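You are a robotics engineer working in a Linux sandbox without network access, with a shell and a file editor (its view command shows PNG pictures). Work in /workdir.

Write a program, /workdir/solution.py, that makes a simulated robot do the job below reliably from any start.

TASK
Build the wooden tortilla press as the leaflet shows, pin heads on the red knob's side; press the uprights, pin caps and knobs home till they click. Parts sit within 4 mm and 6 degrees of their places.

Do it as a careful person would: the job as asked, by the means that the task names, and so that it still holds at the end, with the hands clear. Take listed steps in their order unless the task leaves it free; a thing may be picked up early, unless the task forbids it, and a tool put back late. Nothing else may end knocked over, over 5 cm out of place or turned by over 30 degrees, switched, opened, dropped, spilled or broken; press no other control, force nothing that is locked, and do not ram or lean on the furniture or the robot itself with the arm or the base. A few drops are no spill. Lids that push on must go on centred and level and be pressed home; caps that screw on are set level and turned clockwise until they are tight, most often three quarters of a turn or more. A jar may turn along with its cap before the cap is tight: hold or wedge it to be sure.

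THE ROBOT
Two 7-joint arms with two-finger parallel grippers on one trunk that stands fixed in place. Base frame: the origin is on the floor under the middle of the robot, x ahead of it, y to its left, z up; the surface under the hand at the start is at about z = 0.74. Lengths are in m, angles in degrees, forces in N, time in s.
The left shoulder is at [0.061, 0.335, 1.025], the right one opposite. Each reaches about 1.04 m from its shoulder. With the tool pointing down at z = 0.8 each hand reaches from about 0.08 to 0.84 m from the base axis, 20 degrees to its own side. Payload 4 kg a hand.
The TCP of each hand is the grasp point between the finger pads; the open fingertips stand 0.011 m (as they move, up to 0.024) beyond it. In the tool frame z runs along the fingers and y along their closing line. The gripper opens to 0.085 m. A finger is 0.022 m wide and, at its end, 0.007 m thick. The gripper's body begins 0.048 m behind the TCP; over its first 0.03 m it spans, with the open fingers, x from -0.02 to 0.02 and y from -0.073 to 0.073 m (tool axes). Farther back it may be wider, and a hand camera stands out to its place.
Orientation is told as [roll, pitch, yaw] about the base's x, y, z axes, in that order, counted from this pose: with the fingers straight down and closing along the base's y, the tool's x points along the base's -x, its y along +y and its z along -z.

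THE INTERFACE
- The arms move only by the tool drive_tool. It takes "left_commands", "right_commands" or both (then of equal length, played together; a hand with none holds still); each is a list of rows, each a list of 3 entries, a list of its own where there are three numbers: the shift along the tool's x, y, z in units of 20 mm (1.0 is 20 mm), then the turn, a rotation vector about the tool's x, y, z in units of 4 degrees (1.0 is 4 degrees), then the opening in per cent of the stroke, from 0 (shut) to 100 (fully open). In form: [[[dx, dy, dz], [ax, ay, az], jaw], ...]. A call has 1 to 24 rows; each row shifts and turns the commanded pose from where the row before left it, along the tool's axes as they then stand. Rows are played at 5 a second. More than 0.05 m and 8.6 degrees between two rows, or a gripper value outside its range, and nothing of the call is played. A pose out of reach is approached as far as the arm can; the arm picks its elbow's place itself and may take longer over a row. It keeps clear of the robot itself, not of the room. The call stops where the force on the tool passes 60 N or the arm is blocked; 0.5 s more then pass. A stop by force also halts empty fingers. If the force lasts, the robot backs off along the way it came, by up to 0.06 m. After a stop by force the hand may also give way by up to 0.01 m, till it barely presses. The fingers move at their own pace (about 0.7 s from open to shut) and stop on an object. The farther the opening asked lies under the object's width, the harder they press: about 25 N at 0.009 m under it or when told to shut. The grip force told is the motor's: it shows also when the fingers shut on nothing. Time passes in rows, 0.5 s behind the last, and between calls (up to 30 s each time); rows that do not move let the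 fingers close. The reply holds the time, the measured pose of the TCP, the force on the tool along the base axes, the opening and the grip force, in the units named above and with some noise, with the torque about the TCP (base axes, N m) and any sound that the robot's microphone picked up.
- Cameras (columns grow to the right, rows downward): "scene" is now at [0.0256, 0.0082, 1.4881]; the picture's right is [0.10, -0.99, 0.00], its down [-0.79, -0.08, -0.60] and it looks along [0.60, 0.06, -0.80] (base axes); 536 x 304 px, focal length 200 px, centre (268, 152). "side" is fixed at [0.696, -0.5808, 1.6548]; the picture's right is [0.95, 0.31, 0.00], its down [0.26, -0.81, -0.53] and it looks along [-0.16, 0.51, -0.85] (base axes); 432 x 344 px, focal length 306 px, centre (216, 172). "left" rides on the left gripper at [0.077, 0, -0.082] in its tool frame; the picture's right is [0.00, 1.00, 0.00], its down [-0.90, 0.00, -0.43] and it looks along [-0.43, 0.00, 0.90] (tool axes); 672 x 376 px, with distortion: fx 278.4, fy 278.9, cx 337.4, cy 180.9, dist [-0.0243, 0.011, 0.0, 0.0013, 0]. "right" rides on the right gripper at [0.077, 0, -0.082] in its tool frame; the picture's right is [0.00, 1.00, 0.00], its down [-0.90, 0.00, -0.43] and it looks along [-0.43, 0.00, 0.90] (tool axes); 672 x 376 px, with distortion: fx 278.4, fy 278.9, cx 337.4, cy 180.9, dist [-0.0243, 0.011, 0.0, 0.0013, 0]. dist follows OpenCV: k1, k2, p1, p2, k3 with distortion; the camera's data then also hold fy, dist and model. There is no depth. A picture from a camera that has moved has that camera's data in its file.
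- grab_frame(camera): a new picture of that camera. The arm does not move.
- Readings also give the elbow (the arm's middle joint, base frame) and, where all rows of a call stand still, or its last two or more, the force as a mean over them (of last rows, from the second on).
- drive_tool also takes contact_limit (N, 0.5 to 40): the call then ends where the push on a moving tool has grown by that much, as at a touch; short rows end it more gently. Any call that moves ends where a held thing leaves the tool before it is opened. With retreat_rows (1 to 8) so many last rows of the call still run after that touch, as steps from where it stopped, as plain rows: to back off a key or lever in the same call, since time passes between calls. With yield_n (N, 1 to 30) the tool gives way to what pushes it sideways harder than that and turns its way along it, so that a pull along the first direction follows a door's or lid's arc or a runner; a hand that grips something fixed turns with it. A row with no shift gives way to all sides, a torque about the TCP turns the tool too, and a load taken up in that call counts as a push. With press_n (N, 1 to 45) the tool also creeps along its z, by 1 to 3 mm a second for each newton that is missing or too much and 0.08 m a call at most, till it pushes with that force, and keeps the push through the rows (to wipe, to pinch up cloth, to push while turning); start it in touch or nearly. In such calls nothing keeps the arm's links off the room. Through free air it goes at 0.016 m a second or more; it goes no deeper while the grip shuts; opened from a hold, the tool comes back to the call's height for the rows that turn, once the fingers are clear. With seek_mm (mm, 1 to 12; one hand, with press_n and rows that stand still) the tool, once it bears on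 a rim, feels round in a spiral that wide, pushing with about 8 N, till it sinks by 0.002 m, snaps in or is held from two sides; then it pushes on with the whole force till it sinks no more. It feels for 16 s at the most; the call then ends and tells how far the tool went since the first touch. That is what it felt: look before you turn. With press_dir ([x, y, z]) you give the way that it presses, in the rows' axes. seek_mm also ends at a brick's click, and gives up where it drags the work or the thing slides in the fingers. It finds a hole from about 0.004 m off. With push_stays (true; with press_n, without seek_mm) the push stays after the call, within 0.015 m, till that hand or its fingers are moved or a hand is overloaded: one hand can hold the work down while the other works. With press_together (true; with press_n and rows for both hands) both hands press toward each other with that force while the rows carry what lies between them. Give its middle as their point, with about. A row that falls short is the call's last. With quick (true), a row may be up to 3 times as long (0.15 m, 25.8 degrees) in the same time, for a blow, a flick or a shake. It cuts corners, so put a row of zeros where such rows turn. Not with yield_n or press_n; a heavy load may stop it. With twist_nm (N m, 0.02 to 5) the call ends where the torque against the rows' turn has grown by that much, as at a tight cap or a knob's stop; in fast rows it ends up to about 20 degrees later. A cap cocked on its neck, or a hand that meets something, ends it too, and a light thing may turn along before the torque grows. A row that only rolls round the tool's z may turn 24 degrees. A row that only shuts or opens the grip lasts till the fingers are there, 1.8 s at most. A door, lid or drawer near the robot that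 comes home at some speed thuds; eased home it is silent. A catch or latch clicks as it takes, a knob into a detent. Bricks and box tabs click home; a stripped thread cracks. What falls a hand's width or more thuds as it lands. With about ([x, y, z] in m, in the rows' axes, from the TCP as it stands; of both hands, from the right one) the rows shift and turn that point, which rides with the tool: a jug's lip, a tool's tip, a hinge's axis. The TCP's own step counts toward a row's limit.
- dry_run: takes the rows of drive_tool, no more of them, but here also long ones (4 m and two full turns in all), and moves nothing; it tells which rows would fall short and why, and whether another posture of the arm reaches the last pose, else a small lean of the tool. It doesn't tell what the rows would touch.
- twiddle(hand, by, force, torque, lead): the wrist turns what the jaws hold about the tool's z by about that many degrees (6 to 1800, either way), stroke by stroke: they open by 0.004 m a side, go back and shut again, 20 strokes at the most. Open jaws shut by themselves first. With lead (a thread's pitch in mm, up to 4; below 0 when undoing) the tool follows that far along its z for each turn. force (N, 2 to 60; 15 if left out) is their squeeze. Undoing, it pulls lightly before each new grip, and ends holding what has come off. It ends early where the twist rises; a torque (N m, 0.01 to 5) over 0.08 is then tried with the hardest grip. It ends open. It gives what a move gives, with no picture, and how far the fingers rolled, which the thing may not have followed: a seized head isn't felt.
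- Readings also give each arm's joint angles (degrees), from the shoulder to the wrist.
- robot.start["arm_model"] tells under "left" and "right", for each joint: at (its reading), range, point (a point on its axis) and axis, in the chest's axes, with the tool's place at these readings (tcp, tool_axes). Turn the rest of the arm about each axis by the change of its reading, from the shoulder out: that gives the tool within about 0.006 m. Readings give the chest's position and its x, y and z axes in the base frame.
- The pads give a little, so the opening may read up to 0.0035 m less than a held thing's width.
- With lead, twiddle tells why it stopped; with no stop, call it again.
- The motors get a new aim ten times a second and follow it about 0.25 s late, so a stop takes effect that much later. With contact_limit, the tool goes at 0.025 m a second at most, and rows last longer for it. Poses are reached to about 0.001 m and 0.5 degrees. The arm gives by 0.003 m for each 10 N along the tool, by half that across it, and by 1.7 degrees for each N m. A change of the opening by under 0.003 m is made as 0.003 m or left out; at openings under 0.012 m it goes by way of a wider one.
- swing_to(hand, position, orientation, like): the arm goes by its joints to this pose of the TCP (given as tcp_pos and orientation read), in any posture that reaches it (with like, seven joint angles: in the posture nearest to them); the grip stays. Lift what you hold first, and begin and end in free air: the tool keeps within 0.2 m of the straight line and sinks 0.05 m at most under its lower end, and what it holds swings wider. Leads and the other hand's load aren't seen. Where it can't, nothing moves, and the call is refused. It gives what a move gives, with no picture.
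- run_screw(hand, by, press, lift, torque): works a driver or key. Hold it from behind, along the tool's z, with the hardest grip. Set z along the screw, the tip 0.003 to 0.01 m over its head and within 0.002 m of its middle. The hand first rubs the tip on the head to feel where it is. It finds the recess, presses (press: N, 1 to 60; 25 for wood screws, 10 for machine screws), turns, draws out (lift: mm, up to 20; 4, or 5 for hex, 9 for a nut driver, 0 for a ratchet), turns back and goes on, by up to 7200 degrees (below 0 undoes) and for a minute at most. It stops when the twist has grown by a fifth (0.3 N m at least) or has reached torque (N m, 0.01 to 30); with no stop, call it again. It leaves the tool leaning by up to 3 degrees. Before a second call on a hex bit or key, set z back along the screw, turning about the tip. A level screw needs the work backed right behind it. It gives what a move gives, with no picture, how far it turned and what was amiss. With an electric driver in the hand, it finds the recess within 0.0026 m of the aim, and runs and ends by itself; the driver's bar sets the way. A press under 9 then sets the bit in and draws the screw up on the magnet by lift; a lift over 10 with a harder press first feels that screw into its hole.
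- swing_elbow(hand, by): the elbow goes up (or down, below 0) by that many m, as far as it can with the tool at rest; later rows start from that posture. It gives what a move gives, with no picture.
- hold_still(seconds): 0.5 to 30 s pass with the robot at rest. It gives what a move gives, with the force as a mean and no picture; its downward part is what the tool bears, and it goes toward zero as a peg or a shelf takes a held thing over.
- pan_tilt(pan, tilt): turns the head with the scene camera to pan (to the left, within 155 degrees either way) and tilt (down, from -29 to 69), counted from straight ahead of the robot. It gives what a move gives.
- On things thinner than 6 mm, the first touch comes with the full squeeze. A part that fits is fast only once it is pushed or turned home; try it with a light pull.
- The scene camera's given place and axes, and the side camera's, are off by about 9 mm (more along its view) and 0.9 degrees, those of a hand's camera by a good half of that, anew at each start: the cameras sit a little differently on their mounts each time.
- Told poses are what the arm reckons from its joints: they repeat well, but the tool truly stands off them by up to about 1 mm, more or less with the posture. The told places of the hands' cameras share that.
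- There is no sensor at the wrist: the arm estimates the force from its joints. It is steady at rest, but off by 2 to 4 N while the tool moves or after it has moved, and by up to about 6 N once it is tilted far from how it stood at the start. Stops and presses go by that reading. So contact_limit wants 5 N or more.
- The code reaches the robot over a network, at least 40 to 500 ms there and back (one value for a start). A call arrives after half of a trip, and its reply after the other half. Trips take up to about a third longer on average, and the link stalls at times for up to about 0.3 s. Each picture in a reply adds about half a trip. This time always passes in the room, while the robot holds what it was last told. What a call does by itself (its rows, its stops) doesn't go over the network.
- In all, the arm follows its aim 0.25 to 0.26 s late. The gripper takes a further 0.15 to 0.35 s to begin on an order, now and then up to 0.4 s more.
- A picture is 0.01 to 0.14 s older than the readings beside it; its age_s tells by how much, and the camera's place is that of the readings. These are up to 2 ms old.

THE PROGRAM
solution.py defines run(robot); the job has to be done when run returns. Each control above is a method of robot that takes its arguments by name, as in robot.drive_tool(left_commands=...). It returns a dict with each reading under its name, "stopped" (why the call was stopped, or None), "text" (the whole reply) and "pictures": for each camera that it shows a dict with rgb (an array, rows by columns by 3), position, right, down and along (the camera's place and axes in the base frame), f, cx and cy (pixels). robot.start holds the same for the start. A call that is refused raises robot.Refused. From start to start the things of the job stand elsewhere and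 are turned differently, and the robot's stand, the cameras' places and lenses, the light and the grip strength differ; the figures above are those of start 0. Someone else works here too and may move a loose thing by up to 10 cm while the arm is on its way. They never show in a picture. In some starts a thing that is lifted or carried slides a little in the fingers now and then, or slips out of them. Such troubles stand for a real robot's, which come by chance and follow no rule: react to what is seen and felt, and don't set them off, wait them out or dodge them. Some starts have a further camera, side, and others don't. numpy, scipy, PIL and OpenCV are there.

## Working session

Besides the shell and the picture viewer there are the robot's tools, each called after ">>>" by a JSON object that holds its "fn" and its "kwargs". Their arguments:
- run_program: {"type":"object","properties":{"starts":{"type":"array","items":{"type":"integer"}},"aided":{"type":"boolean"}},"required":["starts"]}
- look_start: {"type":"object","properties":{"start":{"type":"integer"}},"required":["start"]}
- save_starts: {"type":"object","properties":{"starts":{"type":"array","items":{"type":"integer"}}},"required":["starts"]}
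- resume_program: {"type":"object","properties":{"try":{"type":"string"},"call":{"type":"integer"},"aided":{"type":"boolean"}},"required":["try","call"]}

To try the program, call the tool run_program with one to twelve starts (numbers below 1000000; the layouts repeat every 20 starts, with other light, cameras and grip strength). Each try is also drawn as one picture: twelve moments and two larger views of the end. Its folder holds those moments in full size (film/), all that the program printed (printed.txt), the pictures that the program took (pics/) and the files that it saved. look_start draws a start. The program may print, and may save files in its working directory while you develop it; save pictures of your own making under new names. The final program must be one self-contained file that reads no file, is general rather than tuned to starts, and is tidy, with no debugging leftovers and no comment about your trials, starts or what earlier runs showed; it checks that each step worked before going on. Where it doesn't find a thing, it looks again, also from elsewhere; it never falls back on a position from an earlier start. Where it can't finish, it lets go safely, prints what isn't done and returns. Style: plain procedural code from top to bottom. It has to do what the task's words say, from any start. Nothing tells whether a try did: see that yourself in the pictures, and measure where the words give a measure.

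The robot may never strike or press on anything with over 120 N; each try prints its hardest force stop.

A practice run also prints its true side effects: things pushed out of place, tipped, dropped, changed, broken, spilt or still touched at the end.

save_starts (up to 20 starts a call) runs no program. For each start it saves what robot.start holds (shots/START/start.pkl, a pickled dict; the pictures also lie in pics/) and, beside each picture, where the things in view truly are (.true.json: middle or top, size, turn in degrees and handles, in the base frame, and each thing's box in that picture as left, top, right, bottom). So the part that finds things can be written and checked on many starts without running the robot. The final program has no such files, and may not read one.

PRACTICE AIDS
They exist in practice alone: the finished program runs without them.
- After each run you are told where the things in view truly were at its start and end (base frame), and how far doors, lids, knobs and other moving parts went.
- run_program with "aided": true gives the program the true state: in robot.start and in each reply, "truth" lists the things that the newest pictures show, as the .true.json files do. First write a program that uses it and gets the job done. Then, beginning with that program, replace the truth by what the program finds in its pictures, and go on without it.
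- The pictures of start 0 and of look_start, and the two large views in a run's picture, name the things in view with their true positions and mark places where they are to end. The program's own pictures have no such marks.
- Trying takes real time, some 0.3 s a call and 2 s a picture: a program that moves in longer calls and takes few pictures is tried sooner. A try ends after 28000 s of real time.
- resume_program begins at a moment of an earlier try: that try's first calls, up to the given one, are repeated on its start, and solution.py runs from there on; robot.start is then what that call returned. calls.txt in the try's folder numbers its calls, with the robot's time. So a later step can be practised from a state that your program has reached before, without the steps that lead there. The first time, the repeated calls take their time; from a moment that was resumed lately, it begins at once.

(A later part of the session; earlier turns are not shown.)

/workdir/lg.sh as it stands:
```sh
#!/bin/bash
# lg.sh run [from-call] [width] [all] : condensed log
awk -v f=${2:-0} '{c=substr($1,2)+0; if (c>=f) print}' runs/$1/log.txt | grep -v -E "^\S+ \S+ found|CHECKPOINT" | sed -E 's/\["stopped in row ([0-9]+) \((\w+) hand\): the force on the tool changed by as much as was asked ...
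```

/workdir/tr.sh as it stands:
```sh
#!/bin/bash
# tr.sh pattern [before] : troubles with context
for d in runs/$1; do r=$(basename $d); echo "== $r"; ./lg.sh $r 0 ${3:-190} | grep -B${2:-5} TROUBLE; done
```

```bash
cd /workdir && ./lg.sh 037_start222 68 200 1 | head -24; ./lg.sh 037_start222 410 200 1 | head -24; ./lg.sh 037_start220 530 200 1 | head -14;  ./lg.sh 037_start213 505 200 1 | head -24
```

```text
[71 122s/22] confirm base 0.9932 [0. 0.]
[71 122s/22] confirm block 0.9182 [0. 0.]
[71 122s/25] confirm lever 0.9222 [0.8 1. ]
[71 122s/36] STEP 0 cheek
[71 122s/36] take base left cost 0.2446 lean 0 0 open 0.035 False
[76 146s/36] confirm base 0.9401 [0.9 0. ]
[76 146s/36] sight 14 base err [-0.2 0.6 0.1] tilt 0/0 
[80 153s/36] shut 0.0 30.5 [0.6 1.7 4.7]
[80 153s/36] TROUBLE the fingers missed the base 
[81 154s/36] {} ['stopped in row 3 (left hand): the held thing left the tool; the commanded pose is now the measured one']
[110 187s/38] confirm base 0.9924 [1. 0.1]
[110 187s/38] confirm block 0.9669 [0.1 0. ]
[110 187s/38] confirm board 0.9486 [0.1 0. ]
[110 187s/38] confirm plate 0.8609 [0.7 0.3]
[110 187s/38] confirm lever 0.905 [0.2 0.1]
[110 187s/38] confirm post 1 0.8526 [0.5 0.4]
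[110 187s/38] confirm cheek 1 0.8653 [0.2 0.8]
[110 187s/39] confirm cheek 2 0.8407 [0. 0.6]
[110 187s/39] confirm post 2 0.8334 [0.4 0.6]
[110 187s/39] confirm long pin 0.8635 [0.4 0.6]
[110 187s/39] confirm short pin 0.7911 [0.5 1. ]
[110 187s/39] confirm cap 1 0.806 [0.1 0.4]
[110 187s/39] confirm cap 2 0.7526 [0.5 0.5]
[110 187s/39] confirm red knob 0.8448 [0.3 0.5]
[413 583s/61] confirm base 0.7678 [0.4 0.1]
[413 583s/61] sight 66 base err [0.1 -0. 0.7] tilt 0/0 
[413 583s/61] confirm long pin 0.8045 [0.7 0.1]
[413 583s/61] sits long pin [0.7 0.2 -0.1] [0.1 -0. ] long pin err [0. 0.1 1. ] tilt 90/90
[413 583s/61] STEP 4 cap
[413 583s/63] take cap 2 left cost 3.7255 lean 38 38 open 0.036 False
[421 599s/63] confirm cap 2 0.8276 [0.6 0. ]
[421 599s/63] sight 67 cap 2 err [0.1 0.8 -0. ] tilt 0/0 
[429 610s/63] shut 0.0216 41.3 [0.4 1. 0.3]
[432 613s/63] grip cap 2 0.8 [-0.2 0.2 0.2] [0. 0. 0.]
[432 613s/63] sight 68 cap 2 err [0.4 0.7 -0.3] tilt 0/0
[432 613s/63] bring cap 2 inf 0.022 108
[432 613s/63] TROUBLE the cap 2 can't go to its place in this grip 
[448 632s/65] confirm base 0.8243 [0.3 0.1]
[448 632s/65] confirm plate 0.6667 [0.4 0. ]
[454 640s/65] grip cap 2 0.5921 [0.2 0.1 0.5] [0. -0.1 0. ]
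[459 646s/66] confirm cap 2 0.6867 [0.4 0. ]
[459 646s/66] sight 73 cap 2 err [-0.4 0.1 -0. ] tilt 0/0 
[487 678s/69] confirm base 0.8681 [0.3 0. ]
[487 678s/70] confirm plate 0.7003 [0.3 0.1]
[487 678s/70] confirm block 0.9719 [0.1 0. ]
[487 678s/70] confirm board 0.9468 [0. 0.]
[487 678s/70] confirm lever 0.9049 [0.5 0.2]
[487 678s/71] confirm post 1 0.8692 [0.4 0.1]
[530 762s/75] grip post 1 0.6565 [0. 0.1 0.1] [0.1 0.1 -0. ]
[535 769s/75] confirm post 1 0.6987 [0.2 0.2]
[535 769s/75] sight 82 post 1 err [-0.7 0. 0.1] tilt 89/90 
[535 769s/75] take post 1 right cost 0.5315 lean 45 45 open 0.05 False
[540 774s/76] confirm post 1 0.6281 [0.4 0.1]
[540 774s/76] sight 83 post 1 err [-0.8 -0.3 0.2] tilt 89/90 
[548 786s/76] shut 0.036 39.4 [0.1 -0.9 -0.1]
[551 788s/76] grip post 1 0.6747 [0.2 0.3 -0.2] [0. -0.1 0.2]
[551 788s/76] sight 84 post 1 err [-0.2 -1. 0.3] tilt 89/90
[551 788s/76] bring post 1 inf 0.036 45
[551 788s/76] TROUBLE the post 1 can't go to its place in this grip 
[567 808s/78] confirm base 0.7911 [0.7 0. ]
[567 808s/78] confirm plate 0.716 [0.7 0.3]
[572 822s/78] {} ['heard: thud', 'stopped in row 14 (right hand): the held thing left the tool; the commanded pose is now the measured one']
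[506 761s/87] confirm post 2 0.8198 [1.3 0.4]
[506 761s/87] take post 2 right cost 1.3348 lean 52 38 open 0.05 False
[511 774s/93] confirm post 2 0.8022 [0.3 0.2]
[511 774s/93] sight 75 post 2 err [0.7 -0.1 -0. ] tilt 89/90 
[519 786s/93] shut 0.036 42.3 [-1. -3. 1.5]
[522 788s/93] grip post 2 0.7123 [-0.4 0.1 0.8] [-0. -0.1 0.1]
[522 788s/93] sight 76 post 2 err [0.2 -0.5 -0.6] tilt 90/90
[522 788s/93] bring post 2 0.6072 0.044 52
[522 788s/94] TROUBLE the right arm can't get to the place of the post 2 
[539 811s/96] confirm base 0.8212 [1.1 0. ]
[539 811s/96] confirm plate 0.742 [0.4 0.3]
[546 824s/96] grip post 2 0.7809 [-0.2 -0.1 0.5] [0.1 -0.8 -0.1]
[551 830s/97] confirm post 2 0.7888 [0.6 0.1]
[551 830s/97] sight 81 post 2 err [0.3 0.5 -0.1] tilt 89/90 
[582 874s/99] confirm base 0.8366 [0.3 0.1]
[582 874s/100] confirm plate 0.7281 [0.2 0.1]
[582 874s/100] confirm block 0.9539 [0.4 0.1]
[582 874s/100] confirm board 0.8314 [0.2 0.1]
[582 874s/101] confirm lever 0.9374 [0.2 0.1]
[582 874s/101] confirm short pin 0.8085 [0.6 0.4]
[582 874s/101] confirm cap 1 0.8192 [0.3 1. ]
[582 874s/101] confirm green knob 0.5916 [0.9 0.5]
[602 907s/105] make out post 2 [0.4758 0.2854 0.7547] [0.86 0.86 0.86 0.86 0.86 0.86]
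[602 907s/105] hunted post 2 0.8647 post 2 err [0.2 0.2 -0. ] tilt 89/90
```

>>> {"fn": "run_program", "kwargs": {"starts": [224,225,226,227,228,229,230,231,232,233,234,235], "aided": true}}

```text
start 224: the program ran to its end; ended at 1315 s after 820 calls; force stops 0; side effects: none; picture: runs/038_start224/film.png
truly, at the start (base frame, m): tortilla press base middle [0.603, 0.024, 0.756], turned -113.0 degrees; long pin middle [0.57, -0.288, 0.802], turned -90.0 degrees; short pin middle [0.57, -0.345, 0.79], turned -90.0 degrees; press plate middle [0.589, 0.361, 0.769], turned -82.0 degrees; press lever middle [0.575, 0.221, 0.765], turned -89.0 degrees; hinge cheek middle [0.73, -0.145, 0.749], turned 113.0 degrees; hinge cheek middle [0.645, -0.232, 0.778], turned -90.0 degrees; lever post middle [0.706, -0.289, 0.788], turned -36.0 degrees; lever post middle [0.723, -0.361, 0.749], turned -74.0 degrees; pin cap middle [0.57, -0.232, 0.776], turned -90.0 degrees; pin cap middle [0.57, -0.175, 0.776], turned -90.0 degrees; small red knob middle [0.505, -0.205, 0.782], turned -90.0 degrees; large green knob middle [0.505, -0.31, 0.786], turned -90.0 degrees; socket block middle [0.575, -0.26, 0.754], turned -90.0 degrees; parts board middle [0.574, 0.326, 0.743], turned -89.0 degrees
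truly, at the end (base frame, m): tortilla press base middle [0.554, 0.025, 0.756], turned -113.0 degrees; long pin middle [0.655, -0.019, 0.792], turned 158.0 degrees; short pin middle [0.452, 0.066, 0.831], turned 158.0 degrees; press plate middle [0.573, 0.017, 0.795], turned -112.0 degrees; press lever middle [0.562, 0.021, 0.838], turned -112.0 degrees; hinge cheek middle [0.642, -0.049, 0.782], turned 67.0 degrees; hinge cheek middle [0.668, 0.014, 0.782], turned -113.0 degrees; lever post middle [0.46, 0.087, 0.802], turned 68.0 degrees; lever post middle [0.444, 0.047, 0.802], turned -112.0 degrees; pin cap middle [0.467, 0.105, 0.831], turned -22.0 degrees; pin cap middle [0.675, 0.03, 0.791], turned 160.0 degrees; small red knob middle [0.479, -0.007, 0.807], turned -82.0 degrees; large green knob middle [0.663, -0.02, 0.863], turned -82.0 degrees
Trouble: the fingers missed the cap 2
The press is built.

start 225: the program ran to its end; ended at 1316 s after 721 calls; force stops 0; side effects: none; picture: runs/038_start225/film.png
truly, at the start (base frame, m): tortilla press base middle [0.521, -0.005, 0.756], turned -96.0 degrees; long pin middle [0.475, -0.293, 0.802], turned -92.0 degrees; short pin middle [0.473, -0.35, 0.79], turned -92.0 degrees; press plate middle [0.465, 0.342, 0.769], turned -83.0 degrees; press lever middle [0.518, 0.161, 0.763], turned -95.0 degrees; hinge cheek middle [0.62, -0.163, 0.749], turned 22.0 degrees; hinge cheek middle [0.643, -0.219, 0.758], turned -91.0 degrees; lever post middle [0.615, -0.341, 0.749], turned -117.0 degrees; lever post middle [0.548, -0.352, 0.798], turned -92.0 degrees; pin cap middle [0.476, -0.237, 0.776], turned -92.0 degrees; pin cap middle [0.478, -0.18, 0.776], turned -92.0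 degrees; small red knob middle [0.412, -0.208, 0.782], turned -92.0 degrees; large green knob middle [0.409, -0.313, 0.786], turned -92.0 degrees; socket block middle [0.481, -0.265, 0.754], turned -92.0 degrees; parts board middle [0.469, 0.307, 0.743], turned -83.0 degrees
truly, at the end (base frame, m): tortilla press base middle [0.523, 0.004, 0.756], turned -99.0 degrees; long pin middle [0.632, -0.014, 0.791], turned 172.0 degrees; short pin middle [0.415, 0.018, 0.831], turned -9.0 degrees; press plate middle [0.544, 0.001, 0.795], turned -98.0 degrees; press lever middle [0.533, 0.002, 0.838], turned -99.0 degrees; hinge cheek middle [0.627, -0.046, 0.782], turned -99.0 degrees; hinge cheek middle [0.637, 0.021, 0.782], turned -99.0 degrees; lever post middle [0.411, -0.001, 0.802], turned -99.0 degrees; lever post middle [0.418, 0.042, 0.802], turned -99.0 degrees; pin cap middle [0.421, 0.059, 0.832], turned -9.0 degrees; pin cap middle [0.64, 0.038, 0.791], turned 172.0 degrees; small red knob middle [0.458, -0.045, 0.807], turned -101.0 degrees; large green knob middle [0.641, -0.015, 0.863], turned -101.0 degrees; mill spindle middle [0.595, 0.598, 0.838], turned -90.0 degrees
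The press is built.

start 226: the program ran to its end; ended at 1635 s after 1096 calls; force stops 0; side effects: none; picture: runs/038_start226/film.png
truly, at the start (base frame, m): tortilla press base middle [0.661, 0.07, 0.756], turned 5.0 degrees; long pin middle [0.62, -0.238, 0.802], turned -90.0 degrees; short pin middle [0.62, -0.295, 0.79], turned -90.0 degrees; press plate middle [0.543, 0.41, 0.769], turned -83.0 degrees; press lever middle [0.624, 0.265, 0.765], turned -90.0 degrees; hinge cheek middle [0.779, -0.113, 0.749], turned 32.0 degrees; hinge cheek middle [0.781, -0.177, 0.749], turned -156.0 degrees; lever post middle [0.763, -0.273, 0.749], turned 107.0 degrees; lever post middle [0.695, -0.295, 0.798], turned -90.0 degrees; pin cap middle [0.62, -0.182, 0.776], turned -90.0 degrees; pin cap middle [0.62, -0.125, 0.776], turned -90.0 degrees; small red knob middle [0.555, -0.155, 0.782], turned -90.0 degrees; large green knob middle [0.555, -0.26, 0.786], turned -90.0 degrees; parts board middle [0.625, 0.37, 0.743], turned -90.0 degrees; socket block middle [0.625, -0.21, 0.754], turned -90.0 degrees
truly, at the end (base frame, m): tortilla press base middle [0.6, 0.068, 0.756], turned 6.0 degrees; long pin middle [0.591, 0.179, 0.792], turned -83.0 degrees; short pin middle [0.614, -0.041, 0.831], turned 96.0 degrees; press plate middle [0.597, 0.089, 0.795], turned 5.0 degrees; press lever middle [0.599, 0.077, 0.838], turned 6.0 degrees; hinge cheek middle [0.623, 0.182, 0.783], turned -174.0 degrees; hinge cheek middle [0.555, 0.174, 0.782], turned -174.0 degrees; lever post middle [0.59, -0.043, 0.802], turned -174.0 degrees; lever post middle [0.634, -0.039, 0.802], turned 6.0 degrees; pin cap middle [0.573, -0.045, 0.831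], turned 96.0 degrees; pin cap middle [0.538, 0.173, 0.791], turned -77.0 degrees; small red knob middle [0.662, 0.017, 0.807], turned -53.0 degrees; large green knob middle [0.588, 0.186, 0.863], turned -173.0 degrees
Trouble: the cheek 1 can't go to its place in this grip
Trouble: the short pin has slipped out of the fingers
Trouble: the cap 1 isn't fully in its place
The press is built.

start 227: the program ran to its end; ended at 1244 s after 779 calls; force stops 0; side effects: none; picture: runs/038_start227/film.png
truly, at the start (base frame, m): tortilla press base middle [0.482, 0.013, 0.756], turned -94.0 degrees; long pin middle [0.47, -0.288, 0.802], turned -90.0 degrees; short pin middle [0.47, -0.345, 0.79], turned -90.0 degrees; press plate middle [0.45, 0.342, 0.769], turned -90.0 degrees; press lever middle [0.449, 0.202, 0.765], turned -90.0 degrees; hinge cheek middle [0.613, -0.133, 0.749], turned -172.0 degrees; hinge cheek middle [0.629, -0.207, 0.749], turned -154.0 degrees; lever post middle [0.545, -0.288, 0.798], turned -90.0 degrees; lever post middle [0.6, -0.347, 0.749], turned -83.0 degrees; pin cap middle [0.47, -0.232, 0.776], turned -90.0 degrees; pin cap middle [0.47, -0.175, 0.776], turned -90.0 degrees; small red knob middle [0.405, -0.205, 0.782], turned -90.0 degrees; large green knob middle [0.405, -0.31, 0.786], turned -90.0 degrees; socket block middle [0.475, -0.26, 0.754], turned -90.0 degrees; parts board middle [0.45, 0.307, 0.743], turned -90.0 degrees; leaflet middle [0.823, 0.015, 0.873], turned -89.0 degrees
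truly, at the end (base frame, m): tortilla press base middle [0.483, 0.014, 0.756], turned -94.0 degrees; long pin middle [0.593, 0.004, 0.791], turned 176.0 degrees; short pin middle [0.373, 0.021, 0.832], turned 168.0 degrees; press plate middle [0.503, 0.012, 0.795], turned -94.0 degrees; press lever middle [0.492, 0.013, 0.838], turned -95.0 degrees; hinge cheek middle [0.59, -0.028, 0.782], turned -94.0 degrees; hinge cheek middle [0.595, 0.039, 0.782], turned -94.0 degrees; lever post middle [0.375, 0.044, 0.802], turned -94.0 degrees; lever post middle [0.371, 0.0, 0.802], turned -94.0 degrees; pin cap middle [0.376, 0.062, 0.832], turned -4.0 degrees; pin cap middle [0.597, 0.058, 0.791], turned 176.0 degrees; small red knob middle [0.421, -0.04, 0.807], turned -94.0 degrees; large green knob middle [0.601, 0.004, 0.863], turned -108.0 degrees; mill spindle middle [0.595, 0.598, 0.838], turned -90.0 degrees; parts board middle [0.45, 0.307, 0.743], turned -90.0 degrees
Trouble: the lever isn't where it was
The press is built.

start 228: the program ran to its end; ended at 2132 s after 1313 calls; force stops 0; side effects: none; picture: runs/038_start228/film.png
truly, at the start (base frame, m): tortilla press base middle [0.504, 0.044, 0.756], turned 98.0 degrees; long pin middle [0.516, -0.245, 0.802], turned -94.0 degrees; short pin middle [0.512, -0.302, 0.79], turned -94.0 degrees; press plate middle [0.541, 0.413, 0.769], turned -99.0 degrees; press lever middle [0.492, 0.271, 0.765], turned -88.0 degrees; hinge cheek middle [0.649, -0.209, 0.749], turned -94.0 degrees; hinge cheek middle [0.691, -0.161, 0.749], turned 161.0 degrees; lever post middle [0.69, -0.266, 0.749], turned -171.0 degrees; lever post middle [0.587, -0.308, 0.798], turned -94.0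 degrees; pin cap middle [0.52, -0.19, 0.776], turned -94.0 degrees; pin cap middle [0.524, -0.133, 0.776], turned -94.0 degrees; small red knob middle [0.457, -0.158, 0.782], turned -94.0 degrees; large green knob middle [0.45, -0.263, 0.786], turned -94.0 degrees; socket block middle [0.523, -0.218, 0.754], turned -94.0 degrees; parts board middle [0.535, 0.379, 0.743], turned -99.0 degrees; leaflet middle [0.852, 0.118, 0.873], turned -82.0 degrees
truly, at the end (base frame, m): tortilla press base middle [0.518, -0.014, 0.756], turned 114.0 degrees; long pin middle [0.416, -0.056, 0.792], turned -156.0 degrees; short pin middle [0.618, 0.032, 0.831], turned 24.0 degrees; press plate middle [0.499, -0.021, 0.795], turned 114.0 degrees; press lever middle [0.511, -0.018, 0.838], turned 114.0 degrees; hinge cheek middle [0.404, -0.027, 0.782], turned 114.0 degrees; hinge cheek middle [0.431, -0.089, 0.782], turned -66.0 degrees; lever post middle [0.61, 0.05, 0.802], turned 113.0 degrees; lever post middle [0.628, 0.01, 0.802], turned -66.0 degrees; pin cap middle [0.634, -0.006, 0.831], turned 24.0 degrees; pin cap middle [0.438, -0.105, 0.791], turned 23.0 degrees; small red knob middle [0.546, 0.063, 0.807], turned -86.0 degrees; large green knob middle [0.411, -0.062, 0.863], turned -69.0 degrees
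Trouble: the cheek 1 doesn't go into its place
Trouble: the cheek 1 isn't where it was
Trouble: the long pin doesn't go into its place
Trouble: the cap 1 isn't where it was
Trouble: the lever has slipped out of the fingers
The press is built.

start 229: the program ran to its end; ended at 1124 s after 750 calls; force stops 0; side effects: none; picture: runs/038_start229/film.png
truly, at the start (base frame, m): tortilla press base middle [0.441, 0.138, 0.756], turned -78.0 degrees; long pin middle [0.422, -0.202, 0.802], turned -93.0 degrees; short pin middle [0.419, -0.259, 0.79], turned -93.0 degrees; press plate middle [0.386, 0.443, 0.769], turned -89.0 degrees; press lever middle [0.42, 0.334, 0.765], turned -89.0 degrees; hinge cheek middle [0.561, -0.152, 0.749], turned -97.0 degrees; hinge cheek middle [0.554, -0.215, 0.749], turned 71.0 degrees; lever post middle [0.509, -0.021, 0.749], turned -4.0 degrees; lever post middle [0.494, -0.263, 0.798], turned -93.0 degrees; pin cap middle [0.425, -0.147, 0.776], turned -93.0 degrees; pin cap middle [0.428, -0.09, 0.776], turned -93.0 degrees; small red knob middle [0.362, -0.116, 0.782], turned -93.0 degrees; large green knob middle [0.356, -0.221, 0.786], turned -93.0 degrees; leaflet middle [0.741, 0.211, 0.873], turned -88.0 degrees; socket block middle [0.429, -0.175, 0.754], turned -93.0 degrees; parts board middle [0.419, 0.439, 0.743], turned -89.0 degrees
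truly, at the end (base frame, m): tortilla press base middle [0.441, 0.139, 0.756], turned -78.0 degrees; long pin middle [0.55, 0.161, 0.792], turned -168.0 degrees; short pin middle [0.334, 0.115, 0.832], turned 12.0 degrees; press plate middle [0.462, 0.143, 0.795], turned -78.0 degrees; press lever middle [0.451, 0.141, 0.838], turned -78.0 degrees; hinge cheek middle [0.556, 0.129, 0.782], turned -78.0 degrees; hinge cheek middle [0.542, 0.195, 0.782], turned 102.0 degrees; lever post middle [0.329, 0.138, 0.802], turned 102.0 degrees; lever post middle [0.338, 0.095, 0.802], turned -78.0 degrees; pin cap middle [0.326, 0.155, 0.832], turned 12.0 degrees; pin cap middle [0.539, 0.213, 0.792], turned -168.0 degrees; small red knob middle [0.397, 0.07, 0.807], turned -125.0 degrees; large green knob middle [0.558, 0.164, 0.863], turned -125.0 degrees; parts board middle [0.419, 0.439, 0.743], turned -89.0 degrees; mill spindle middle [0.545, 0.698, 0.838], turned -90.0 degrees; spindle block middle [0.545, 0.72, 0.758], turned -90.0 degrees
The press is built.

start 230: the program ran to its end; ended at 1323 s after 827 calls; force stops 0; side effects: none; picture: runs/038_start230/film.png
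truly, at the start (base frame, m): tortilla press base middle [0.535, 0.02, 0.756], turned -90.0 degrees; long pin middle [0.52, -0.288, 0.802], turned -90.0 degrees; short pin middle [0.52, -0.345, 0.79], turned -90.0 degrees; press plate middle [0.442, 0.362, 0.769], turned 55.0 degrees; press lever middle [0.496, 0.164, 0.762], turned -80.0 degrees; hinge cheek middle [0.646, -0.104, 0.749], turned 160.0 degrees; hinge cheek middle [0.694, -0.232, 0.749], turned -128.0 degrees; lever post middle [0.661, -0.317, 0.749], turned 93.0 degrees; lever post middle [0.595, -0.345, 0.798], turned -90.0 degrees; pin cap middle [0.52, -0.232, 0.776], turned -90.0 degrees; pin cap middle [0.52, -0.175, 0.776], turned -90.0 degrees; small red knob middle [0.455, -0.205, 0.782], turned -90.0 degrees; large green knob middle [0.455, -0.31, 0.786], turned -90.0 degrees; socket block middle [0.525, -0.26, 0.754], turned -90.0 degrees; parts board middle [0.523, 0.334, 0.743], turned -91.0 degrees; leaflet middle [0.854, 0.113, 0.873], turned -78.0 degrees
truly, at the end (base frame, m): tortilla press base middle [0.535, 0.021, 0.756], turned -90.0 degrees; long pin middle [0.646, 0.02, 0.792], turned 180.0 degrees; short pin middle [0.425, 0.019, 0.831], turned -180.0 degrees; press plate middle [0.556, 0.02, 0.795], turned -90.0 degrees; press lever middle [0.544, 0.021, 0.838], turned -90.0 degrees; hinge cheek middle [0.645, 0.055, 0.782], turned 89.0 degrees; hinge cheek middle [0.645, -0.013, 0.782], turned -90.0 degrees; lever post middle [0.425, 0.043, 0.802], turned 90.0 degrees; lever post middle [0.425, -0.001, 0.802], turned -90.0 degrees; pin cap middle [0.425, 0.061, 0.831], turned 0.0 degrees; pin cap middle [0.646, 0.074, 0.792], turned 180.0 degrees; small red knob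 middle [0.478, -0.038, 0.807], turned -133.0 degrees; large green knob middle [0.653, 0.021, 0.863], turned -118.0 degrees; mill spindle middle [0.645, 0.598, 0.838], turned -90.0 degrees
Trouble: the fingers missed the red knob
The press is built.

start 231: the program ran to its end; ended at 1017 s after 710 calls; force stops 0; side effects: none; picture: runs/038_start231/film.png
truly, at the start (base frame, m): tortilla press base middle [0.427, 0.109, 0.756], turned -91.0 degrees; long pin middle [0.42, -0.238, 0.802], turned -90.0 degrees; short pin middle [0.42, -0.295, 0.79], turned -90.0 degrees; press plate middle [0.43, 0.402, 0.769], turned -95.0 degrees; press lever middle [0.375, 0.296, 0.765], turned -90.0 degrees; hinge cheek middle [0.495, -0.125, 0.778], turned -90.0 degrees; hinge cheek middle [0.521, -0.06, 0.749], turned -163.0 degrees; lever post middle [0.566, -0.112, 0.749], turned -71.0 degrees; lever post middle [0.575, -0.299, 0.749], turned 33.0 degrees; pin cap middle [0.42, -0.182, 0.776], turned -90.0 degrees; pin cap middle [0.42, -0.125, 0.776], turned -90.0 degrees; small red knob middle [0.355, -0.155, 0.782], turned -90.0 degrees; large green knob middle [0.355, -0.26, 0.786], turned -90.0 degrees; socket block middle [0.425, -0.21, 0.754], turned -90.0 degrees; parts board middle [0.427, 0.368, 0.743], turned -95.0 degrees; leaflet middle [0.784, 0.091, 0.873], turned -98.0 degrees
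truly, at the end (base frame, m): tortilla press base middle [0.428, 0.11, 0.756], turned -91.0 degrees; long pin middle [0.538, 0.107, 0.792], turned -1.0 degrees; short pin middle [0.318, 0.112, 0.831], turned 176.0 degrees; press plate middle [0.449, 0.11, 0.795], turned -91.0 degrees; press lever middle [0.437, 0.109, 0.838], turned -92.0 degrees; hinge cheek middle [0.538, 0.142, 0.782], turned -91.0 degrees; hinge cheek middle [0.537, 0.074, 0.782], turned -91.0 degrees; lever post middle [0.317, 0.09, 0.802], turned -91.0 degrees; lever post middle [0.318, 0.134, 0.802], turned 89.0 degrees; pin cap middle [0.319, 0.153, 0.832], turned 178.0 degrees; pin cap middle [0.539, 0.16, 0.792], turned 179.0 degrees; small red knob middle [0.369, 0.054, 0.807], turned -90.0 degrees; large green knob middle [0.546, 0.106, 0.863], turned -77.0 degrees; mill spindle middle [0.545, 0.648, 0.838], turned -90.0 degrees; parts board middle [0.427, 0.368, 0.743], turned -95.0 degrees; spindle block middle [0.545, 0.67, 0.758], turned -90.0 degrees
The press is built.

start 232: the program ran to its end; ended at 1103 s after 787 calls; force stops 0; side effects: none; picture: runs/038_start232/film.png
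truly, at the start (base frame, m): tortilla press base middle [0.579, 0.099, 0.756], turned -92.0 degrees; long pin middle [0.52, -0.238, 0.802], turned -90.0 degrees; short pin middle [0.52, -0.295, 0.79], turned -90.0 degrees; press plate middle [0.523, 0.414, 0.769], turned -84.0 degrees; press lever middle [0.535, 0.274, 0.765], turned -84.0 degrees; hinge cheek middle [0.595, -0.125, 0.778], turned -90.0 degrees; hinge cheek middle [0.67, -0.257, 0.749], turned -43.0 degrees; lever post middle [0.588, -0.055, 0.749], turned -19.0 degrees; lever post middle [0.595, -0.295, 0.798], turned -90.0 degrees; pin cap middle [0.52, -0.182, 0.776], turned -90.0 degrees; pin cap middle [0.52, -0.125, 0.776], turned -90.0 degrees; small red knob middle [0.455, -0.155, 0.782], turned -90.0 degrees; large green knob middle [0.455, -0.26, 0.786], turned -90.0 degrees; socket block middle [0.525, -0.21, 0.754], turned -90.0 degrees; parts board middle [0.526, 0.379, 0.743], turned -84.0 degrees
truly, at the end (base frame, m): tortilla press base middle [0.529, 0.1, 0.756], turned -92.0 degrees; long pin middle [0.64, 0.095, 0.791], turned 178.0 degrees; short pin middle [0.42, 0.103, 0.831], turned 178.0 degrees; press plate middle [0.55, 0.1, 0.795], turned -92.0 degrees; press lever middle [0.539, 0.099, 0.838], turned -92.0 degrees; hinge cheek middle [0.64, 0.131, 0.782], turned -91.0 degrees; hinge cheek middle [0.638, 0.063, 0.782], turned -92.0 degrees; lever post middle [0.419, 0.082, 0.802], turned -91.0 degrees; lever post middle [0.42, 0.126, 0.802], turned -92.0 degrees; pin cap middle [0.421, 0.144, 0.831], turned -2.0 degrees; pin cap middle [0.641, 0.148, 0.791], turned 178.0 degrees; small red knob middle [0.47, 0.044, 0.807], turned -92.0 degrees; large green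 knob middle [0.648, 0.096, 0.863], turned -9.0 degrees; parts board middle [0.526, 0.379, 0.743], turned -84.0 degrees
Trouble: the green knob isn't where it was
The press is built.

start 233: the program ran to its end; ended at 1354 s after 953 calls; force stops 0; side effects: none; picture: runs/038_start233/film.png
truly, at the start (base frame, m): tortilla press base middle [0.48, -0.012, 0.756], turned -88.0 degrees; long pin middle [0.47, -0.338, 0.802], turned -90.0 degrees; short pin middle [0.47, -0.395, 0.79], turned -90.0 degrees; press plate middle [0.48, 0.308, 0.769], turned -81.0 degrees; press lever middle [0.455, 0.144, 0.765], turned -76.0 degrees; hinge cheek middle [0.608, -0.351, 0.749], turned 131.0 degrees; hinge cheek middle [0.628, -0.237, 0.749], turned 117.0 degrees; lever post middle [0.574, -0.166, 0.749], turned 150.0 degrees; lever post middle [0.641, -0.405, 0.749], turned -3.0 degrees; pin cap middle [0.47, -0.282, 0.776], turned -90.0 degrees; pin cap middle [0.47, -0.225, 0.776], turned -90.0 degrees; small red knob middle [0.405, -0.255, 0.782], turned -90.0 degrees; large green knob middle [0.405, -0.36, 0.786], turned -90.0 degrees; socket block middle [0.475, -0.31, 0.754], turned -90.0 degrees; parts board middle [0.472, 0.272, 0.743], turned -77.0 degrees; leaflet middle [0.797, 0.079, 0.873], turned -88.0 degrees
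truly, at the end (base frame, m): tortilla press base middle [0.48, -0.011, 0.756], turned -89.0 degrees; long pin middle [0.591, -0.011, 0.792], turned -179.0 degrees; short pin middle [0.371, -0.016, 0.831], turned 1.0 degrees; press plate middle [0.501, -0.01, 0.795], turned -89.0 degrees; press lever middle [0.49, -0.011, 0.838], turned -89.0 degrees; hinge cheek middle [0.589, 0.025, 0.782], turned -88.0 degrees; hinge cheek middle [0.591, -0.043, 0.782], turned -89.0 degrees; lever post middle [0.37, 0.008, 0.802], turned 91.0 degrees; lever post middle [0.371, -0.036, 0.802], turned 92.0 degrees; pin cap middle [0.37, 0.026, 0.831], turned 1.0 degrees; pin cap middle [0.59, 0.043, 0.792], turned -179.0 degrees; small red knob middle [0.424, -0.069, 0.807], turned -35.0 degrees; large green knob middle [0.599, -0.009, 0.863], turned -89.0 degrees; mill spindle middle [0.595, 0.548, 0.838], turned -90.0 degrees; socket block middle [0.475, -0.31, 0.754], turned -90.0 degrees; spindle block middle [0.595, 0.57, 0.758], turned -90.0 degrees
Trouble: the red knob isn't where it was
Trouble: the post 2 has slipped out of the fingers
Trouble: the post 1 has slipped out of the fingers
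The press is built.

start 234: the program ran to its end; ended at 968 s after 697 calls; force stops 0; side effects: none; picture: runs/038_start234/film.png
truly, at the start (base frame, m): tortilla press base middle [0.457, -0.085, 0.756], turned -106.0 degrees; long pin middle [0.47, -0.388, 0.802], turned -90.0 degrees; short pin middle [0.47, -0.445, 0.79], turned -90.0 degrees; press plate middle [0.488, 0.231, 0.769], turned -92.0 degrees; press lever middle [0.482, 0.091, 0.765], turned -92.0 degrees; hinge cheek middle [0.61, -0.362, 0.749], turned -55.0 degrees; hinge cheek middle [0.607, -0.423, 0.749], turned -129.0 degrees; lever post middle [0.618, -0.278, 0.749], turned -53.0 degrees; lever post middle [0.545, -0.445, 0.798], turned -90.0 degrees; pin cap middle [0.47, -0.332, 0.776], turned -90.0 degrees; pin cap middle [0.47, -0.275, 0.776], turned -90.0 degrees; small red knob middle [0.405, -0.305, 0.782], turned -90.0 degrees; large green knob middle [0.405, -0.41, 0.786], turned -90.0 degrees; socket block middle [0.475, -0.36, 0.754], turned -90.0 degrees; parts board middle [0.487, 0.196, 0.743], turned -92.0 degrees
truly, at the end (base frame, m): tortilla press base middle [0.457, -0.085, 0.756], turned -106.0 degrees; long pin middle [0.563, -0.115, 0.792], turned 164.0 degrees; short pin middle [0.351, -0.057, 0.832], turned 164.0 degrees; press plate middle [0.478, -0.09, 0.795], turned -106.0 degrees; press lever middle [0.467, -0.088, 0.838], turned -106.0 degrees; hinge cheek middle [0.554, -0.147, 0.782], turned -105.0 degrees; hinge cheek middle [0.572, -0.082, 0.782], turned -106.0 degrees; lever post middle [0.346, -0.076, 0.802], turned -106.0 degrees; lever post middle [0.358, -0.034, 0.802], turned -106.0 degrees; pin cap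 middle [0.363, -0.017, 0.832], turned -16.0 degrees; pin cap middle [0.578, -0.064, 0.792], turned 164.0 degrees; small red knob middle [0.387, -0.125, 0.807], turned -90.0 degrees; large green knob middle [0.572, -0.118, 0.863], turned -106.0 degrees; mill spindle middle [0.595, 0.498, 0.838], turned -90.0 degrees; socket block middle [0.475, -0.36, 0.754], turned -90.0 degrees; wing nut middle [0.575, 0.65, 0.749], turned 10.0 degrees
The press is built.

start 235: the program ran to its end; ended at 1231 s after 778 calls; force stops 0; side effects: none; picture: runs/038_start235/film.png
truly, at the start (base frame, m): tortilla press base middle [0.559, -0.009, 0.756], turned -93.0 degrees; long pin middle [0.57, -0.338, 0.802], turned -90.0 degrees; short pin middle [0.57, -0.395, 0.79], turned -90.0 degrees; press plate middle [0.506, 0.296, 0.769], turned -84.0 degrees; press lever middle [0.574, 0.165, 0.765], turned -90.0 degrees; hinge cheek middle [0.719, -0.242, 0.749], turned -152.0 degrees; hinge cheek middle [0.645, -0.282, 0.778], turned -90.0 degrees; lever post middle [0.654, -0.152, 0.749], turned -10.0 degrees; lever post middle [0.718, -0.408, 0.749], turned -100.0 degrees; pin cap middle [0.57, -0.282, 0.776], turned -90.0 degrees; pin cap middle [0.57, -0.225, 0.776], turned -90.0 degrees; small red knob middle [0.505, -0.255, 0.782], turned -90.0 degrees; large green knob middle [0.505, -0.36, 0.786], turned -90.0 degrees; socket block middle [0.575, -0.31, 0.754], turned -90.0 degrees; parts board middle [0.575, 0.27, 0.743], turned -90.0 degrees
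truly, at the end (base frame, m): tortilla press base middle [0.561, -0.004, 0.756], turned -92.0 degrees; long pin middle [0.671, -0.009, 0.792], turned 177.0 degrees; short pin middle [0.452, 0.0, 0.832], turned 176.0 degrees; press plate middle [0.582, -0.004, 0.795], turned -93.0 degrees; press lever middle [0.571, -0.004, 0.838], turned -93.0 degrees; hinge cheek middle [0.67, -0.042, 0.782], turned -92.0 degrees; hinge cheek middle [0.672, 0.026, 0.782], turned -92.0 degrees; lever post middle [0.45, -0.021, 0.802], turned -93.0 degrees; lever post middle [0.452, 0.023, 0.802], turned 88.0 degrees; pin cap middle [0.453, 0.041, 0.832], turned -2.0 degrees; pin cap middle [0.674, 0.044, 0.792], turned 177.0 degrees; small red knob middle [0.502, -0.058, 0.807], turned -93.0 degrees; large green knob middle [0.68, -0.009, 0.863], turned -94.0 degrees
The press is built.
```

```bash
cd /workdir && python3 chk.py runs/038_start* | cut -c1-200; ./tr.sh '038_start22[4-8]*' 6 190 | cut -c1-200
```

```text
038_start224 12 parts; worst [(2.3, 'red knob', array([1.8, 1. , 1.1])), (1.9, 'short pin', array([ 1.6,  0.1, -1. ])), (1.8, 'post', array([ 1.7, -0.8,  0. ]))]
038_start225 12 parts; worst [(3.0, 'short pin', array([ 2.6,  1.1, -1. ])), (2.1, 'red knob', array([1.6, 1. , 1.1])), (1.7, 'lever', array([ 0.4,  1.7, -0. ]))]
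038_start226 12 parts; worst [(2.5, 'long pin', array([2.2, 1.3, 0. ])), (2.3, 'short pin', array([ 2. ,  0.1, -1. ])), (1.6, 'cheek', array([0.8, 1. , 1. ]))]
038_start227 12 parts; worst [(2.1, 'long pin', array([ 1.8,  0.4, -1. ])), (1.8, 'green knob', array([1.7, 0.4, 0.1])), (1.7, 'red knob', array([ 1.2, -0.6,  1.1]))]
038_start228 12 parts; worst [(2.6, 'long pin', array([2.6, 0.3, 0. ])), (2.3, 'red knob', array([2. , 0.6, 1.1])), (1.5, 'plate', array([ 1.3, -0.3, -0.5]))]
038_start229 12 parts; worst [(1.7, 'lever', array([ 0.1,  1.7, -0. ])), (1.7, 'red knob', array([1.3, 0.1, 1.1])), (1.6, 'cap', array([-1. ,  1.2,  0. ]))]
038_start230 12 parts; worst [(2.3, 'red knob', array([2. , 0.5, 1.1])), (2.2, 'cap', array([-2.,  1.,  0.])), (1.8, 'short pin', array([ 1.5, -0. , -1. ]))]
038_start231 12 parts; worst [(2.1, 'cap', array([-2.1,  0.3, -0. ])), (1.9, 'green knob', array([1.9, 0.1, 0.1])), (1.2, 'short pin', array([-0.6, -0. , -1. ]))]
038_start232 12 parts; worst [(1.7, 'lever', array([ 0.7,  1.5, -0. ])), (1.7, 'cap', array([-1.2,  0.5, -1. ])), (1.6, 'long pin', array([ 0.6,  1.1, -1. ]))]
038_start233 12 parts; worst [(2.9, 'short pin', array([ 2.6,  0.9, -1. ])), (1.7, 'long pin', array([1.4, 1. , 0. ])), (1.5, 'lever', array([ 0.2,  1.5, -0. ]))]
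038_start234 12 parts; worst [(2.6, 'cap', array([-2.5,  0.5,  0. ])), (1.9, 'lever', array([ 0.1,  1.9, -0. ])), (1.8, 'short pin', array([ 1.8,  0.4, -0. ]))]
038_start235 12 parts; worst [(2.3, 'cap', array([-2.2,  0.5, -0. ])), (1.6, 'cap', array([-0.9,  1.3,  0. ])), (1.5, 'lever', array([-0.3,  1.5, -0. ]))]
== 038_start224
[604 983s/103] sits short pin [0.4 0. 12.2] [0. 0.] short pin err [0.1 0.2 -0.6] tilt 90/89
[606 986s/103] poke short pin left 60 1.0823
[615 997s/103] pushed [0. -0. 0.] [0. -0.] [-0.5 -6.2 -0.7]
[620 1003s/104] sits short pin [-0.2 -0.1 0.3] [0.1 0.1] short pin err [0.3 0.2 1. ] tilt 90/90
[620 1003s/104] STEP 10 cap
[620 1003s/105] take cap 2 left cost 2.8494 lean 38 38 open 0.036 False
[633 1025s/105] TROUBLE the fingers missed the cap 2 
== 038_start225
== 038_start226
[69 114s/40] STEP 0 cheek
[69 114s/40] take base left cost 0.2399 lean 0 0 open 0.059 False
[83 157s/41] shoved [-0.0629 0. 0. ] [-0.0628 -0.0002 0. ] [4.3 -0.6 1.4]
[88 162s/44] take cheek 1 right cost 3.55 lean 60 30 open 0.044 False
[108 214s/48] grip cheek 1 0.2423 [-0.5 -0.2 -0.3] [0. 0.4 -0.1]
[117 232s/49] bring cheek 1 inf 0.036 62
[117 232s/49] TROUBLE the cheek 1 can't go to its place in this grip 
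--
[730 1120s/124] confirm short pin 0.3676 [0.9 1.8]
[730 1120s/125] take short pin left cost 1.2852 lean 105 20 open 0.036 False
[735 1126s/125] confirm short pin 0.5156 [0.3 0.4]
[746 1139s/125] grip short pin 0.5639 [-0.4 0.1 0.2] [0.1 -0.5 -0.3]
[755 1159s/128] bring short pin 0.9034 0.03 15
[757 1162s/129] {} ['stopped in row 5 (left hand): the held thing left the tool; the commanded pose is now the measured one']
[757 1162s/129] TROUBLE the short pin has slipped out of the fingers 
--
[945 1408s/153] felt [0.1 0.6 4.4] [0.1 -0. ] [-5.2 -3.1 -0.3]
[947 1409s/154] base check 0.7005
[948 1412s/154] {} ['heard: snap']
[948 1412s/154] squeeze 14 (([-18. , -0.7, 2.4]), ([7. , 0.8, 0. ]), ([0.5487, -0.0445, 0.8347])) (([11.3, 1.7, -1.8]), ([-7. , -0.8, -0. ]), ([0.6675, -0.0375, 0.8524])) 0.0029
[957 1422s/154] confirm cap 1 0.3529 [3.5 0.2]
[957 1422s/154] sits cap 1 [-0.3 0. 3.5] [0. 0.2] cap 1 err [-1.5 -0.1 0.4] tilt 90/90
[957 1422s/154] TROUBLE the cap 1 isn't fully in its place 
== 038_start227
[509 820s/86] {'press_n': 36} ['heard: snap']
[509 820s/86] pressed home [1.3 -0. -18.9] [0.5 0.2] [-4. 0.8 23.1]
[514 826s/86] sits post 2 [0.4 0.2 1.2] [-0.1 0. ] post 2 err [0.3 -0.4 0.7] tilt 0/0
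[514 826s/86] STEP 8 lever
[514 826s/87] take lever right cost 0.4554 lean 0 0 open 0.038 False
[524 849s/88] confirm lever 0.0 [0.9 0.2]
[524 849s/88] TROUBLE the lever isn't where it was 
== 038_start228
[240 421s/64] pressed [-0.2 0. 9.5] [-0.2 0.2] [-3.1 -1.2 8.9]
[241 422s/64] {'contact_limit': 7} [touch 3]
[241 422s/64] felt [-0.2 0. 9.5] [0.2 -0.1] [-2.4 -1.3 3. ]
[242 439s/64] {'press_n': 10, 'seek_mm': 4} ['the left tool went since the first touch: [0.0004, 0.0004, -0.0013]']
[242 439s/64] pressed [-0.1 -0.6 8.3] [0.3 -0.1] [-2.8 0.9 9.9]
[244 440s/64] base check 0.6893
[248 445s/65] TROUBLE the cheek 1 doesn't go into its place 
[272 479s/66] grip cheek 1 0.2824 [-1.1 0. -0.5] [0. 0.1 0. ]
[282 505s/69] {'contact_limit': 5} ['left hand out of reach, approached as far as the arm can: row 7 (row 7: joint 6 at its end (1 is at the shoulder); short by 0.004 m and 2.0 degrees)']
[284 508s/69] {} ['left hand out of reach, approached as far as the arm can: row 1 (row 1: joint 6 at its end (1 is at the shoulder); short by 0.004 m and 1.0 degrees)']
[286 509s/69] confirm cheek 1 0.14 [0.6 3.4]
[286 509s/69] TROUBLE the cheek 1 isn't where it was 
--
[501 871s/98] pressed [-0.8 0.7 46. ] [-0.1 0.1] [-1.5 5.4 -1. ]
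[515 908s/102] across long pin [74. 100. 118. 811.] [0.4 0.3 -0.1] [-0. 0.4 0. ] [1.4 0.3] 77
[515 908s/102] now [-0.7 1. 45.3] [-0.2 0.1] base err [-7.7 33.9 -0.2] tilt 0/0 long pin err [-0.6 0.7 3.3] tilt 89/93
[516 911s/102] felt [-0. -0.9 10.8] [-0.2 -0.3] [-0.6 1.9 -0.4]
[518 912s/102] base check 0.046
[520 914s/103] base followed 0.1242 base err [-12.7 55.9 -0.2] tilt 0/0
[522 919s/103] TROUBLE the long pin doesn't go into its place 
--
[608 1043s/114] pushed [0. 0. 1.1] [0. 0.] [1.1 1.4 0.3]
[613 1048s/114] confirm long pin 0.5814 [1.2 0. ]
[613 1048s/114] sits long pin [0.5 -0.1 0. ] [0. 0.] long pin err [0.8 -1.1 0.2] tilt 90/90
[613 1048s/114] STEP 4 cap
[613 1048s/116] take cap 1 right cost 4.4532 lean 45 45 open 0.036 False
[620 1071s/125] confirm cap 1 0.0 [0. 0.]
[620 1071s/125] TROUBLE the cap 1 isn't where it was 
--
[1045 1722s/198] confirm base 0.5928 [0.7 0.1]
[1045 1722s/198] sits post 2 [-0.6 0. -0.8] [-0. 0.] post 2 err [0.5 0.1 -0.7] tilt 0/0
[1045 1722s/198] STEP 8 lever
[1045 1722s/198] take lever left cost 0.4746 lean 0 1 open 0.038 False
[1062 1750s/199] bring lever 0.2649 0.032 0
[1064 1752s/199] {} ['stopped in row 3 (left hand): the held thing left the tool; the commanded pose is now the measured one']
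[1064 1752s/199] TROUBLE the lever has slipped out of the fingers 
```

```bash
cd /workdir && ./lg.sh 038_start228 165 200 1 | head -48; echo ...; ./lg.sh 038_start228 455 200 1 | head -50
```

```text
[167 292s/49] shut 0.036 22.7 [-0.4 1. -1.5]
[170 295s/49] grip cheek 1 0.4898 [0. 0.7 0.2] [0.1 0.2 0. ]
[170 295s/49] sight 27 cheek 1 err [1.1 -1. -0.5] tilt 89/90
[174 298s/49] grip cheek 1 0.554 [-0.2 0.2 0.4] [0.1 0.5 -0.2]
[179 305s/50] confirm cheek 1 0.6612 [0.8 0.1]
[179 305s/50] sight 29 cheek 1 err [1.1 -0.2 -0. ] tilt 89/90 
[179 305s/50] take cheek 1 left cost 1.197 lean 30 60 open 0.05 False
[187 321s/51] confirm cheek 1 0.6676 [1.5 0.6]
[187 321s/51] sight 30 cheek 1 err [1. 1.3 -0.1] tilt 89/90 
[195 333s/51] shut 0.036 23.5 [2.7 -1.8 -5. ]
[198 335s/51] grip cheek 1 0.6625 [-0.2 0.1 0.6] [-0.2 -0.2 0.1]
[198 335s/51] sight 31 cheek 1 err [0.3 0.2 -1.1] tilt 89/90
[198 335s/51] bring cheek 1 0.5948 0.044 30
[202 342s/51] grip cheek 1 0.6661 [-0.1 0.1 0.4] [0.1 -1.2 -0.1]
[202 342s/51] confirm base 0.8526 [0.3 0.1]
[202 342s/51] sight 32 base err [-0.5 0.5 -0.5] tilt 0/0 cheek 1 err [-0.7 2.3 -0. ] tilt 1/0
[210 351s/51] grip cheek 1 0.5553 [-0.1 0. 0.1] [-0. 0.3 -0. ]
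[210 351s/52] grip again cheek 1 0.6379 [-8. -0. 6.1] [0. 15.5 -0. ]
[213 371s/57] swing_to {'hand': 'right'} []
[219 380s/59] grip across cheek 1 0.6014 [-7.8 -0. 5.8] [-0. 15.4 -0. ] 34
[219 380s/59] sight 33 cheek 1 err [-1.3 6.8 -4.2] tilt 15/1
[219 380s/59] confirm base 0.8284 [0.4 0. ]
[221 385s/59] {'contact_limit': 7} [touch 5]
[221 385s/59] felt [0.5 0.2 10.3] [-0.1 -0.1] [-3. 1.8 3.4]
[222 387s/59] pressed [0.4 0.1 10.2] [-0.3 -0.1] [-3.9 2. 9.1]
[227 397s/64] {'contact_limit': 7} [touch 2]
[227 397s/64] felt [0.4 0.1 10.1] [0. -0.1] [-2.5 1.6 3.2]
[228 400s/64] pressed [0.3 0. 10.1] [-0.3 -0.1] [-3.6 2.2 10.7]
[229 401s/64] {'contact_limit': 7} [touch 3]
[229 401s/64] felt [0.3 0. 9.8] [0. -0.1] [-2.3 1.4 2.6]
[230 403s/64] pressed [0.1 0.2 9.9] [-0.3 -0.1] [-3.1 1.8 8.9]
[231 404s/64] {'contact_limit': 7} [touch 3]
[231 404s/64] felt [0. 0.1 9.8] [0.3 0. ] [-1.9 1.2 2.4]
[232 406s/64] pressed [0. 0.1 9.7] [-0.1 0. ] [-2.8 1.4 10.2]
[233 408s/64] {'contact_limit': 7} [touch 3]
[233 408s/64] felt [0. 0.1 9.7] [0.3 0.1] [-2.8 1.9 3. ]
[234 410s/64] pressed [-0. 0.1 9.7] [0. 0.1] [-3.1 1.6 9.3]
[235 411s/64] {'contact_limit': 7} [touch 3]
[235 411s/64] felt [-0.1 0. 9.6] [0.1 0.1] [-2.7 0.6 2.8]
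[236 414s/64] pressed [-0.2 0. 9.6] [0.3 0.2] [-3.5 0.7 8.6]
[237 415s/64] {'contact_limit': 7} [touch 3]
[237 415s/64] felt [-0.2 0.1 9.6] [0.3 0.2] [-3.2 -0.6 2.8]
[238 417s/64] pressed [-0.2 0. 9.5] [-0.1 0.1] [-3.8 -0.5 10.4]
[239 418s/64] {'contact_limit': 7} [touch 3]
[239 418s/64] felt [-0.2 -0. 9.5] [0. 0.2] [-2.5 -1.2 3.1]
[240 421s/64] pressed [-0.2 0. 9.5] [-0.2 0.2] [-3.1 -1.2 8.9]
[241 422s/64] {'contact_limit': 7} [touch 3]
[241 422s/64] felt [-0.2 0. 9.5] [0.2 -0.1] [-2.4 -1.3 3. ]
...
[459 780s/89] shut 0.0216 23.1 [-2.5 -1. -0.4]
[462 782s/90] grip long pin 0.6194 [-0.4 0.8 -0.1] [0.2 -0.3 0.4]
[462 782s/90] sight 71 long pin err [1.4 -0.5 0.2] tilt 0/179
[462 782s/90] bring long pin 1.0974 0.03 33
[466 789s/90] grip long pin 0.5099 [-0.1 0.1 -0.2] [0. 0.1 0.1]
[466 789s/91] grip again long pin 0.7227 [-0.8 0.1 0.3] [0. 2.3 0.1]
[469 797s/91] swing_to {'hand': 'left'} []
[475 817s/93] swing_to {'hand': 'left'} []
[477 822s/94] grip across long pin 0.6768 [-0.2 0.1 -0.1] [0. 0.1 0. ] 73
[477 822s/95] confirm base 0.6704 [2. 0.]
[477 822s/95] sight 72 base err [0.1 -1.1 -0.4] tilt 0/0 long pin err [-0.1 0.2 3.2] tilt 89/92
[485 831s/95] grip long pin 0.4693 [0.1 0.1 -0.1] [0. 0.1 0. ]
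[485 831s/95] grip again long pin 0.7687 [-0.3 0.1 -0.2] [0. 2.3 0. ]
[488 844s/96] swing_to {'hand': 'left'} []
[494 858s/97] swing_to {'hand': 'left'} []
[496 861s/98] grip across long pin 0.6803 [0.1 0.1 -0. ] [0. 0.1 0. ] 75
[496 861s/98] sight 74 long pin err [-0.9 1. 2.5] tilt 89/92
[496 861s/98] confirm base 0.6538 [0.3 0. ]
[500 869s/98] {'contact_limit': 7} [touch 11]
[500 869s/98] felt [-0.4 -0.6 60.5] [0.1 0.2] [1.5 -2.1 0. ]
[501 871s/98] pressed [-0.8 0.7 46. ] [-0.1 0.1] [-1.5 5.4 -1. ]
[507 890s/100] swing_to {'hand': 'left'} []
[513 904s/101] swing_to {'hand': 'left'} []
[515 908s/102] across long pin [74. 100. 118. 811.] [0.4 0.3 -0.1] [-0. 0.4 0. ] [1.4 0.3] 77
[515 908s/102] now [-0.7 1. 45.3] [-0.2 0.1] base err [-7.7 33.9 -0.2] tilt 0/0 long pin err [-0.6 0.7 3.3] tilt 89/93
[516 911s/102] felt [-0. -0.9 10.8] [-0.2 -0.3] [-0.6 1.9 -0.4]
[518 912s/102] base check 0.046
[520 914s/103] base followed 0.1242 base err [-12.7 55.9 -0.2] tilt 0/0
[522 919s/103] TROUBLE the long pin doesn't go into its place 
[538 938s/105] confirm base 0.1788 [0.9 0.1]
[538 938s/108] confirm base 0.6988 [57.4 16.5]
[538 938s/108] STEP 2 plate
[545 955s/108] grip long pin 0.3174 [-0.5 0.3 -0.1] [0.1 0.2 0.1]
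[545 955s/109] grip again long pin 0.7392 [-4. 0.1 4.2] [0.1 2.2 0.2]
[552 967s/111] grip across long pin 0.7249 [-0.4 0.1 -0.2] [0.2 2.7 0.3] 84
[557 974s/111] confirm long pin 0.742 [1.5 0.2]
[557 974s/111] sight 85 long pin err [-0. -0.9 0. ] tilt 86/94 
[557 974s/111] STEP 3 long pin
[557 974s/111] take long pin right cost 1.6499 lean 75 11 open 0.036 False
[562 979s/111] confirm long pin 0.7628 [0.6 0. ]
[562 979s/111] sight 86 long pin err [-0.6 -1. -0. ] tilt 86/94 
[569 990s/111] shut 0.0216 23.4 [-0.6 -0.8 -0.1]
[572 992s/112] grip long pin 0.6449 [-0.5 0.6 0.5] [0.1 -0.1 0.5]
[572 992s/112] sight 87 long pin err [-1.2 0.1 0. ] tilt 86/94
[572 992s/112] bring long pin 1.0537 0.03 21
[577 1001s/112] grip long pin 0.8533 [0.2 0.4 0.3] [0.1 -0.8 0.5]
[577 1001s/112] confirm base 0.5927 [1.7 0. ]
[577 1001s/112] sight 88 base err [0.6 -1.3 -0.1] tilt 0/0 long pin err [0.9 -0.6 1.2] tilt 90/90
[585 1010s/112] grip long pin 0.8693 [0.2 -0.1 0.2] [-0. -0.4 -0. ]
[585 1010s/112] sight 89 long pin err [1.1 -0.2 1.2] tilt 90/91
```

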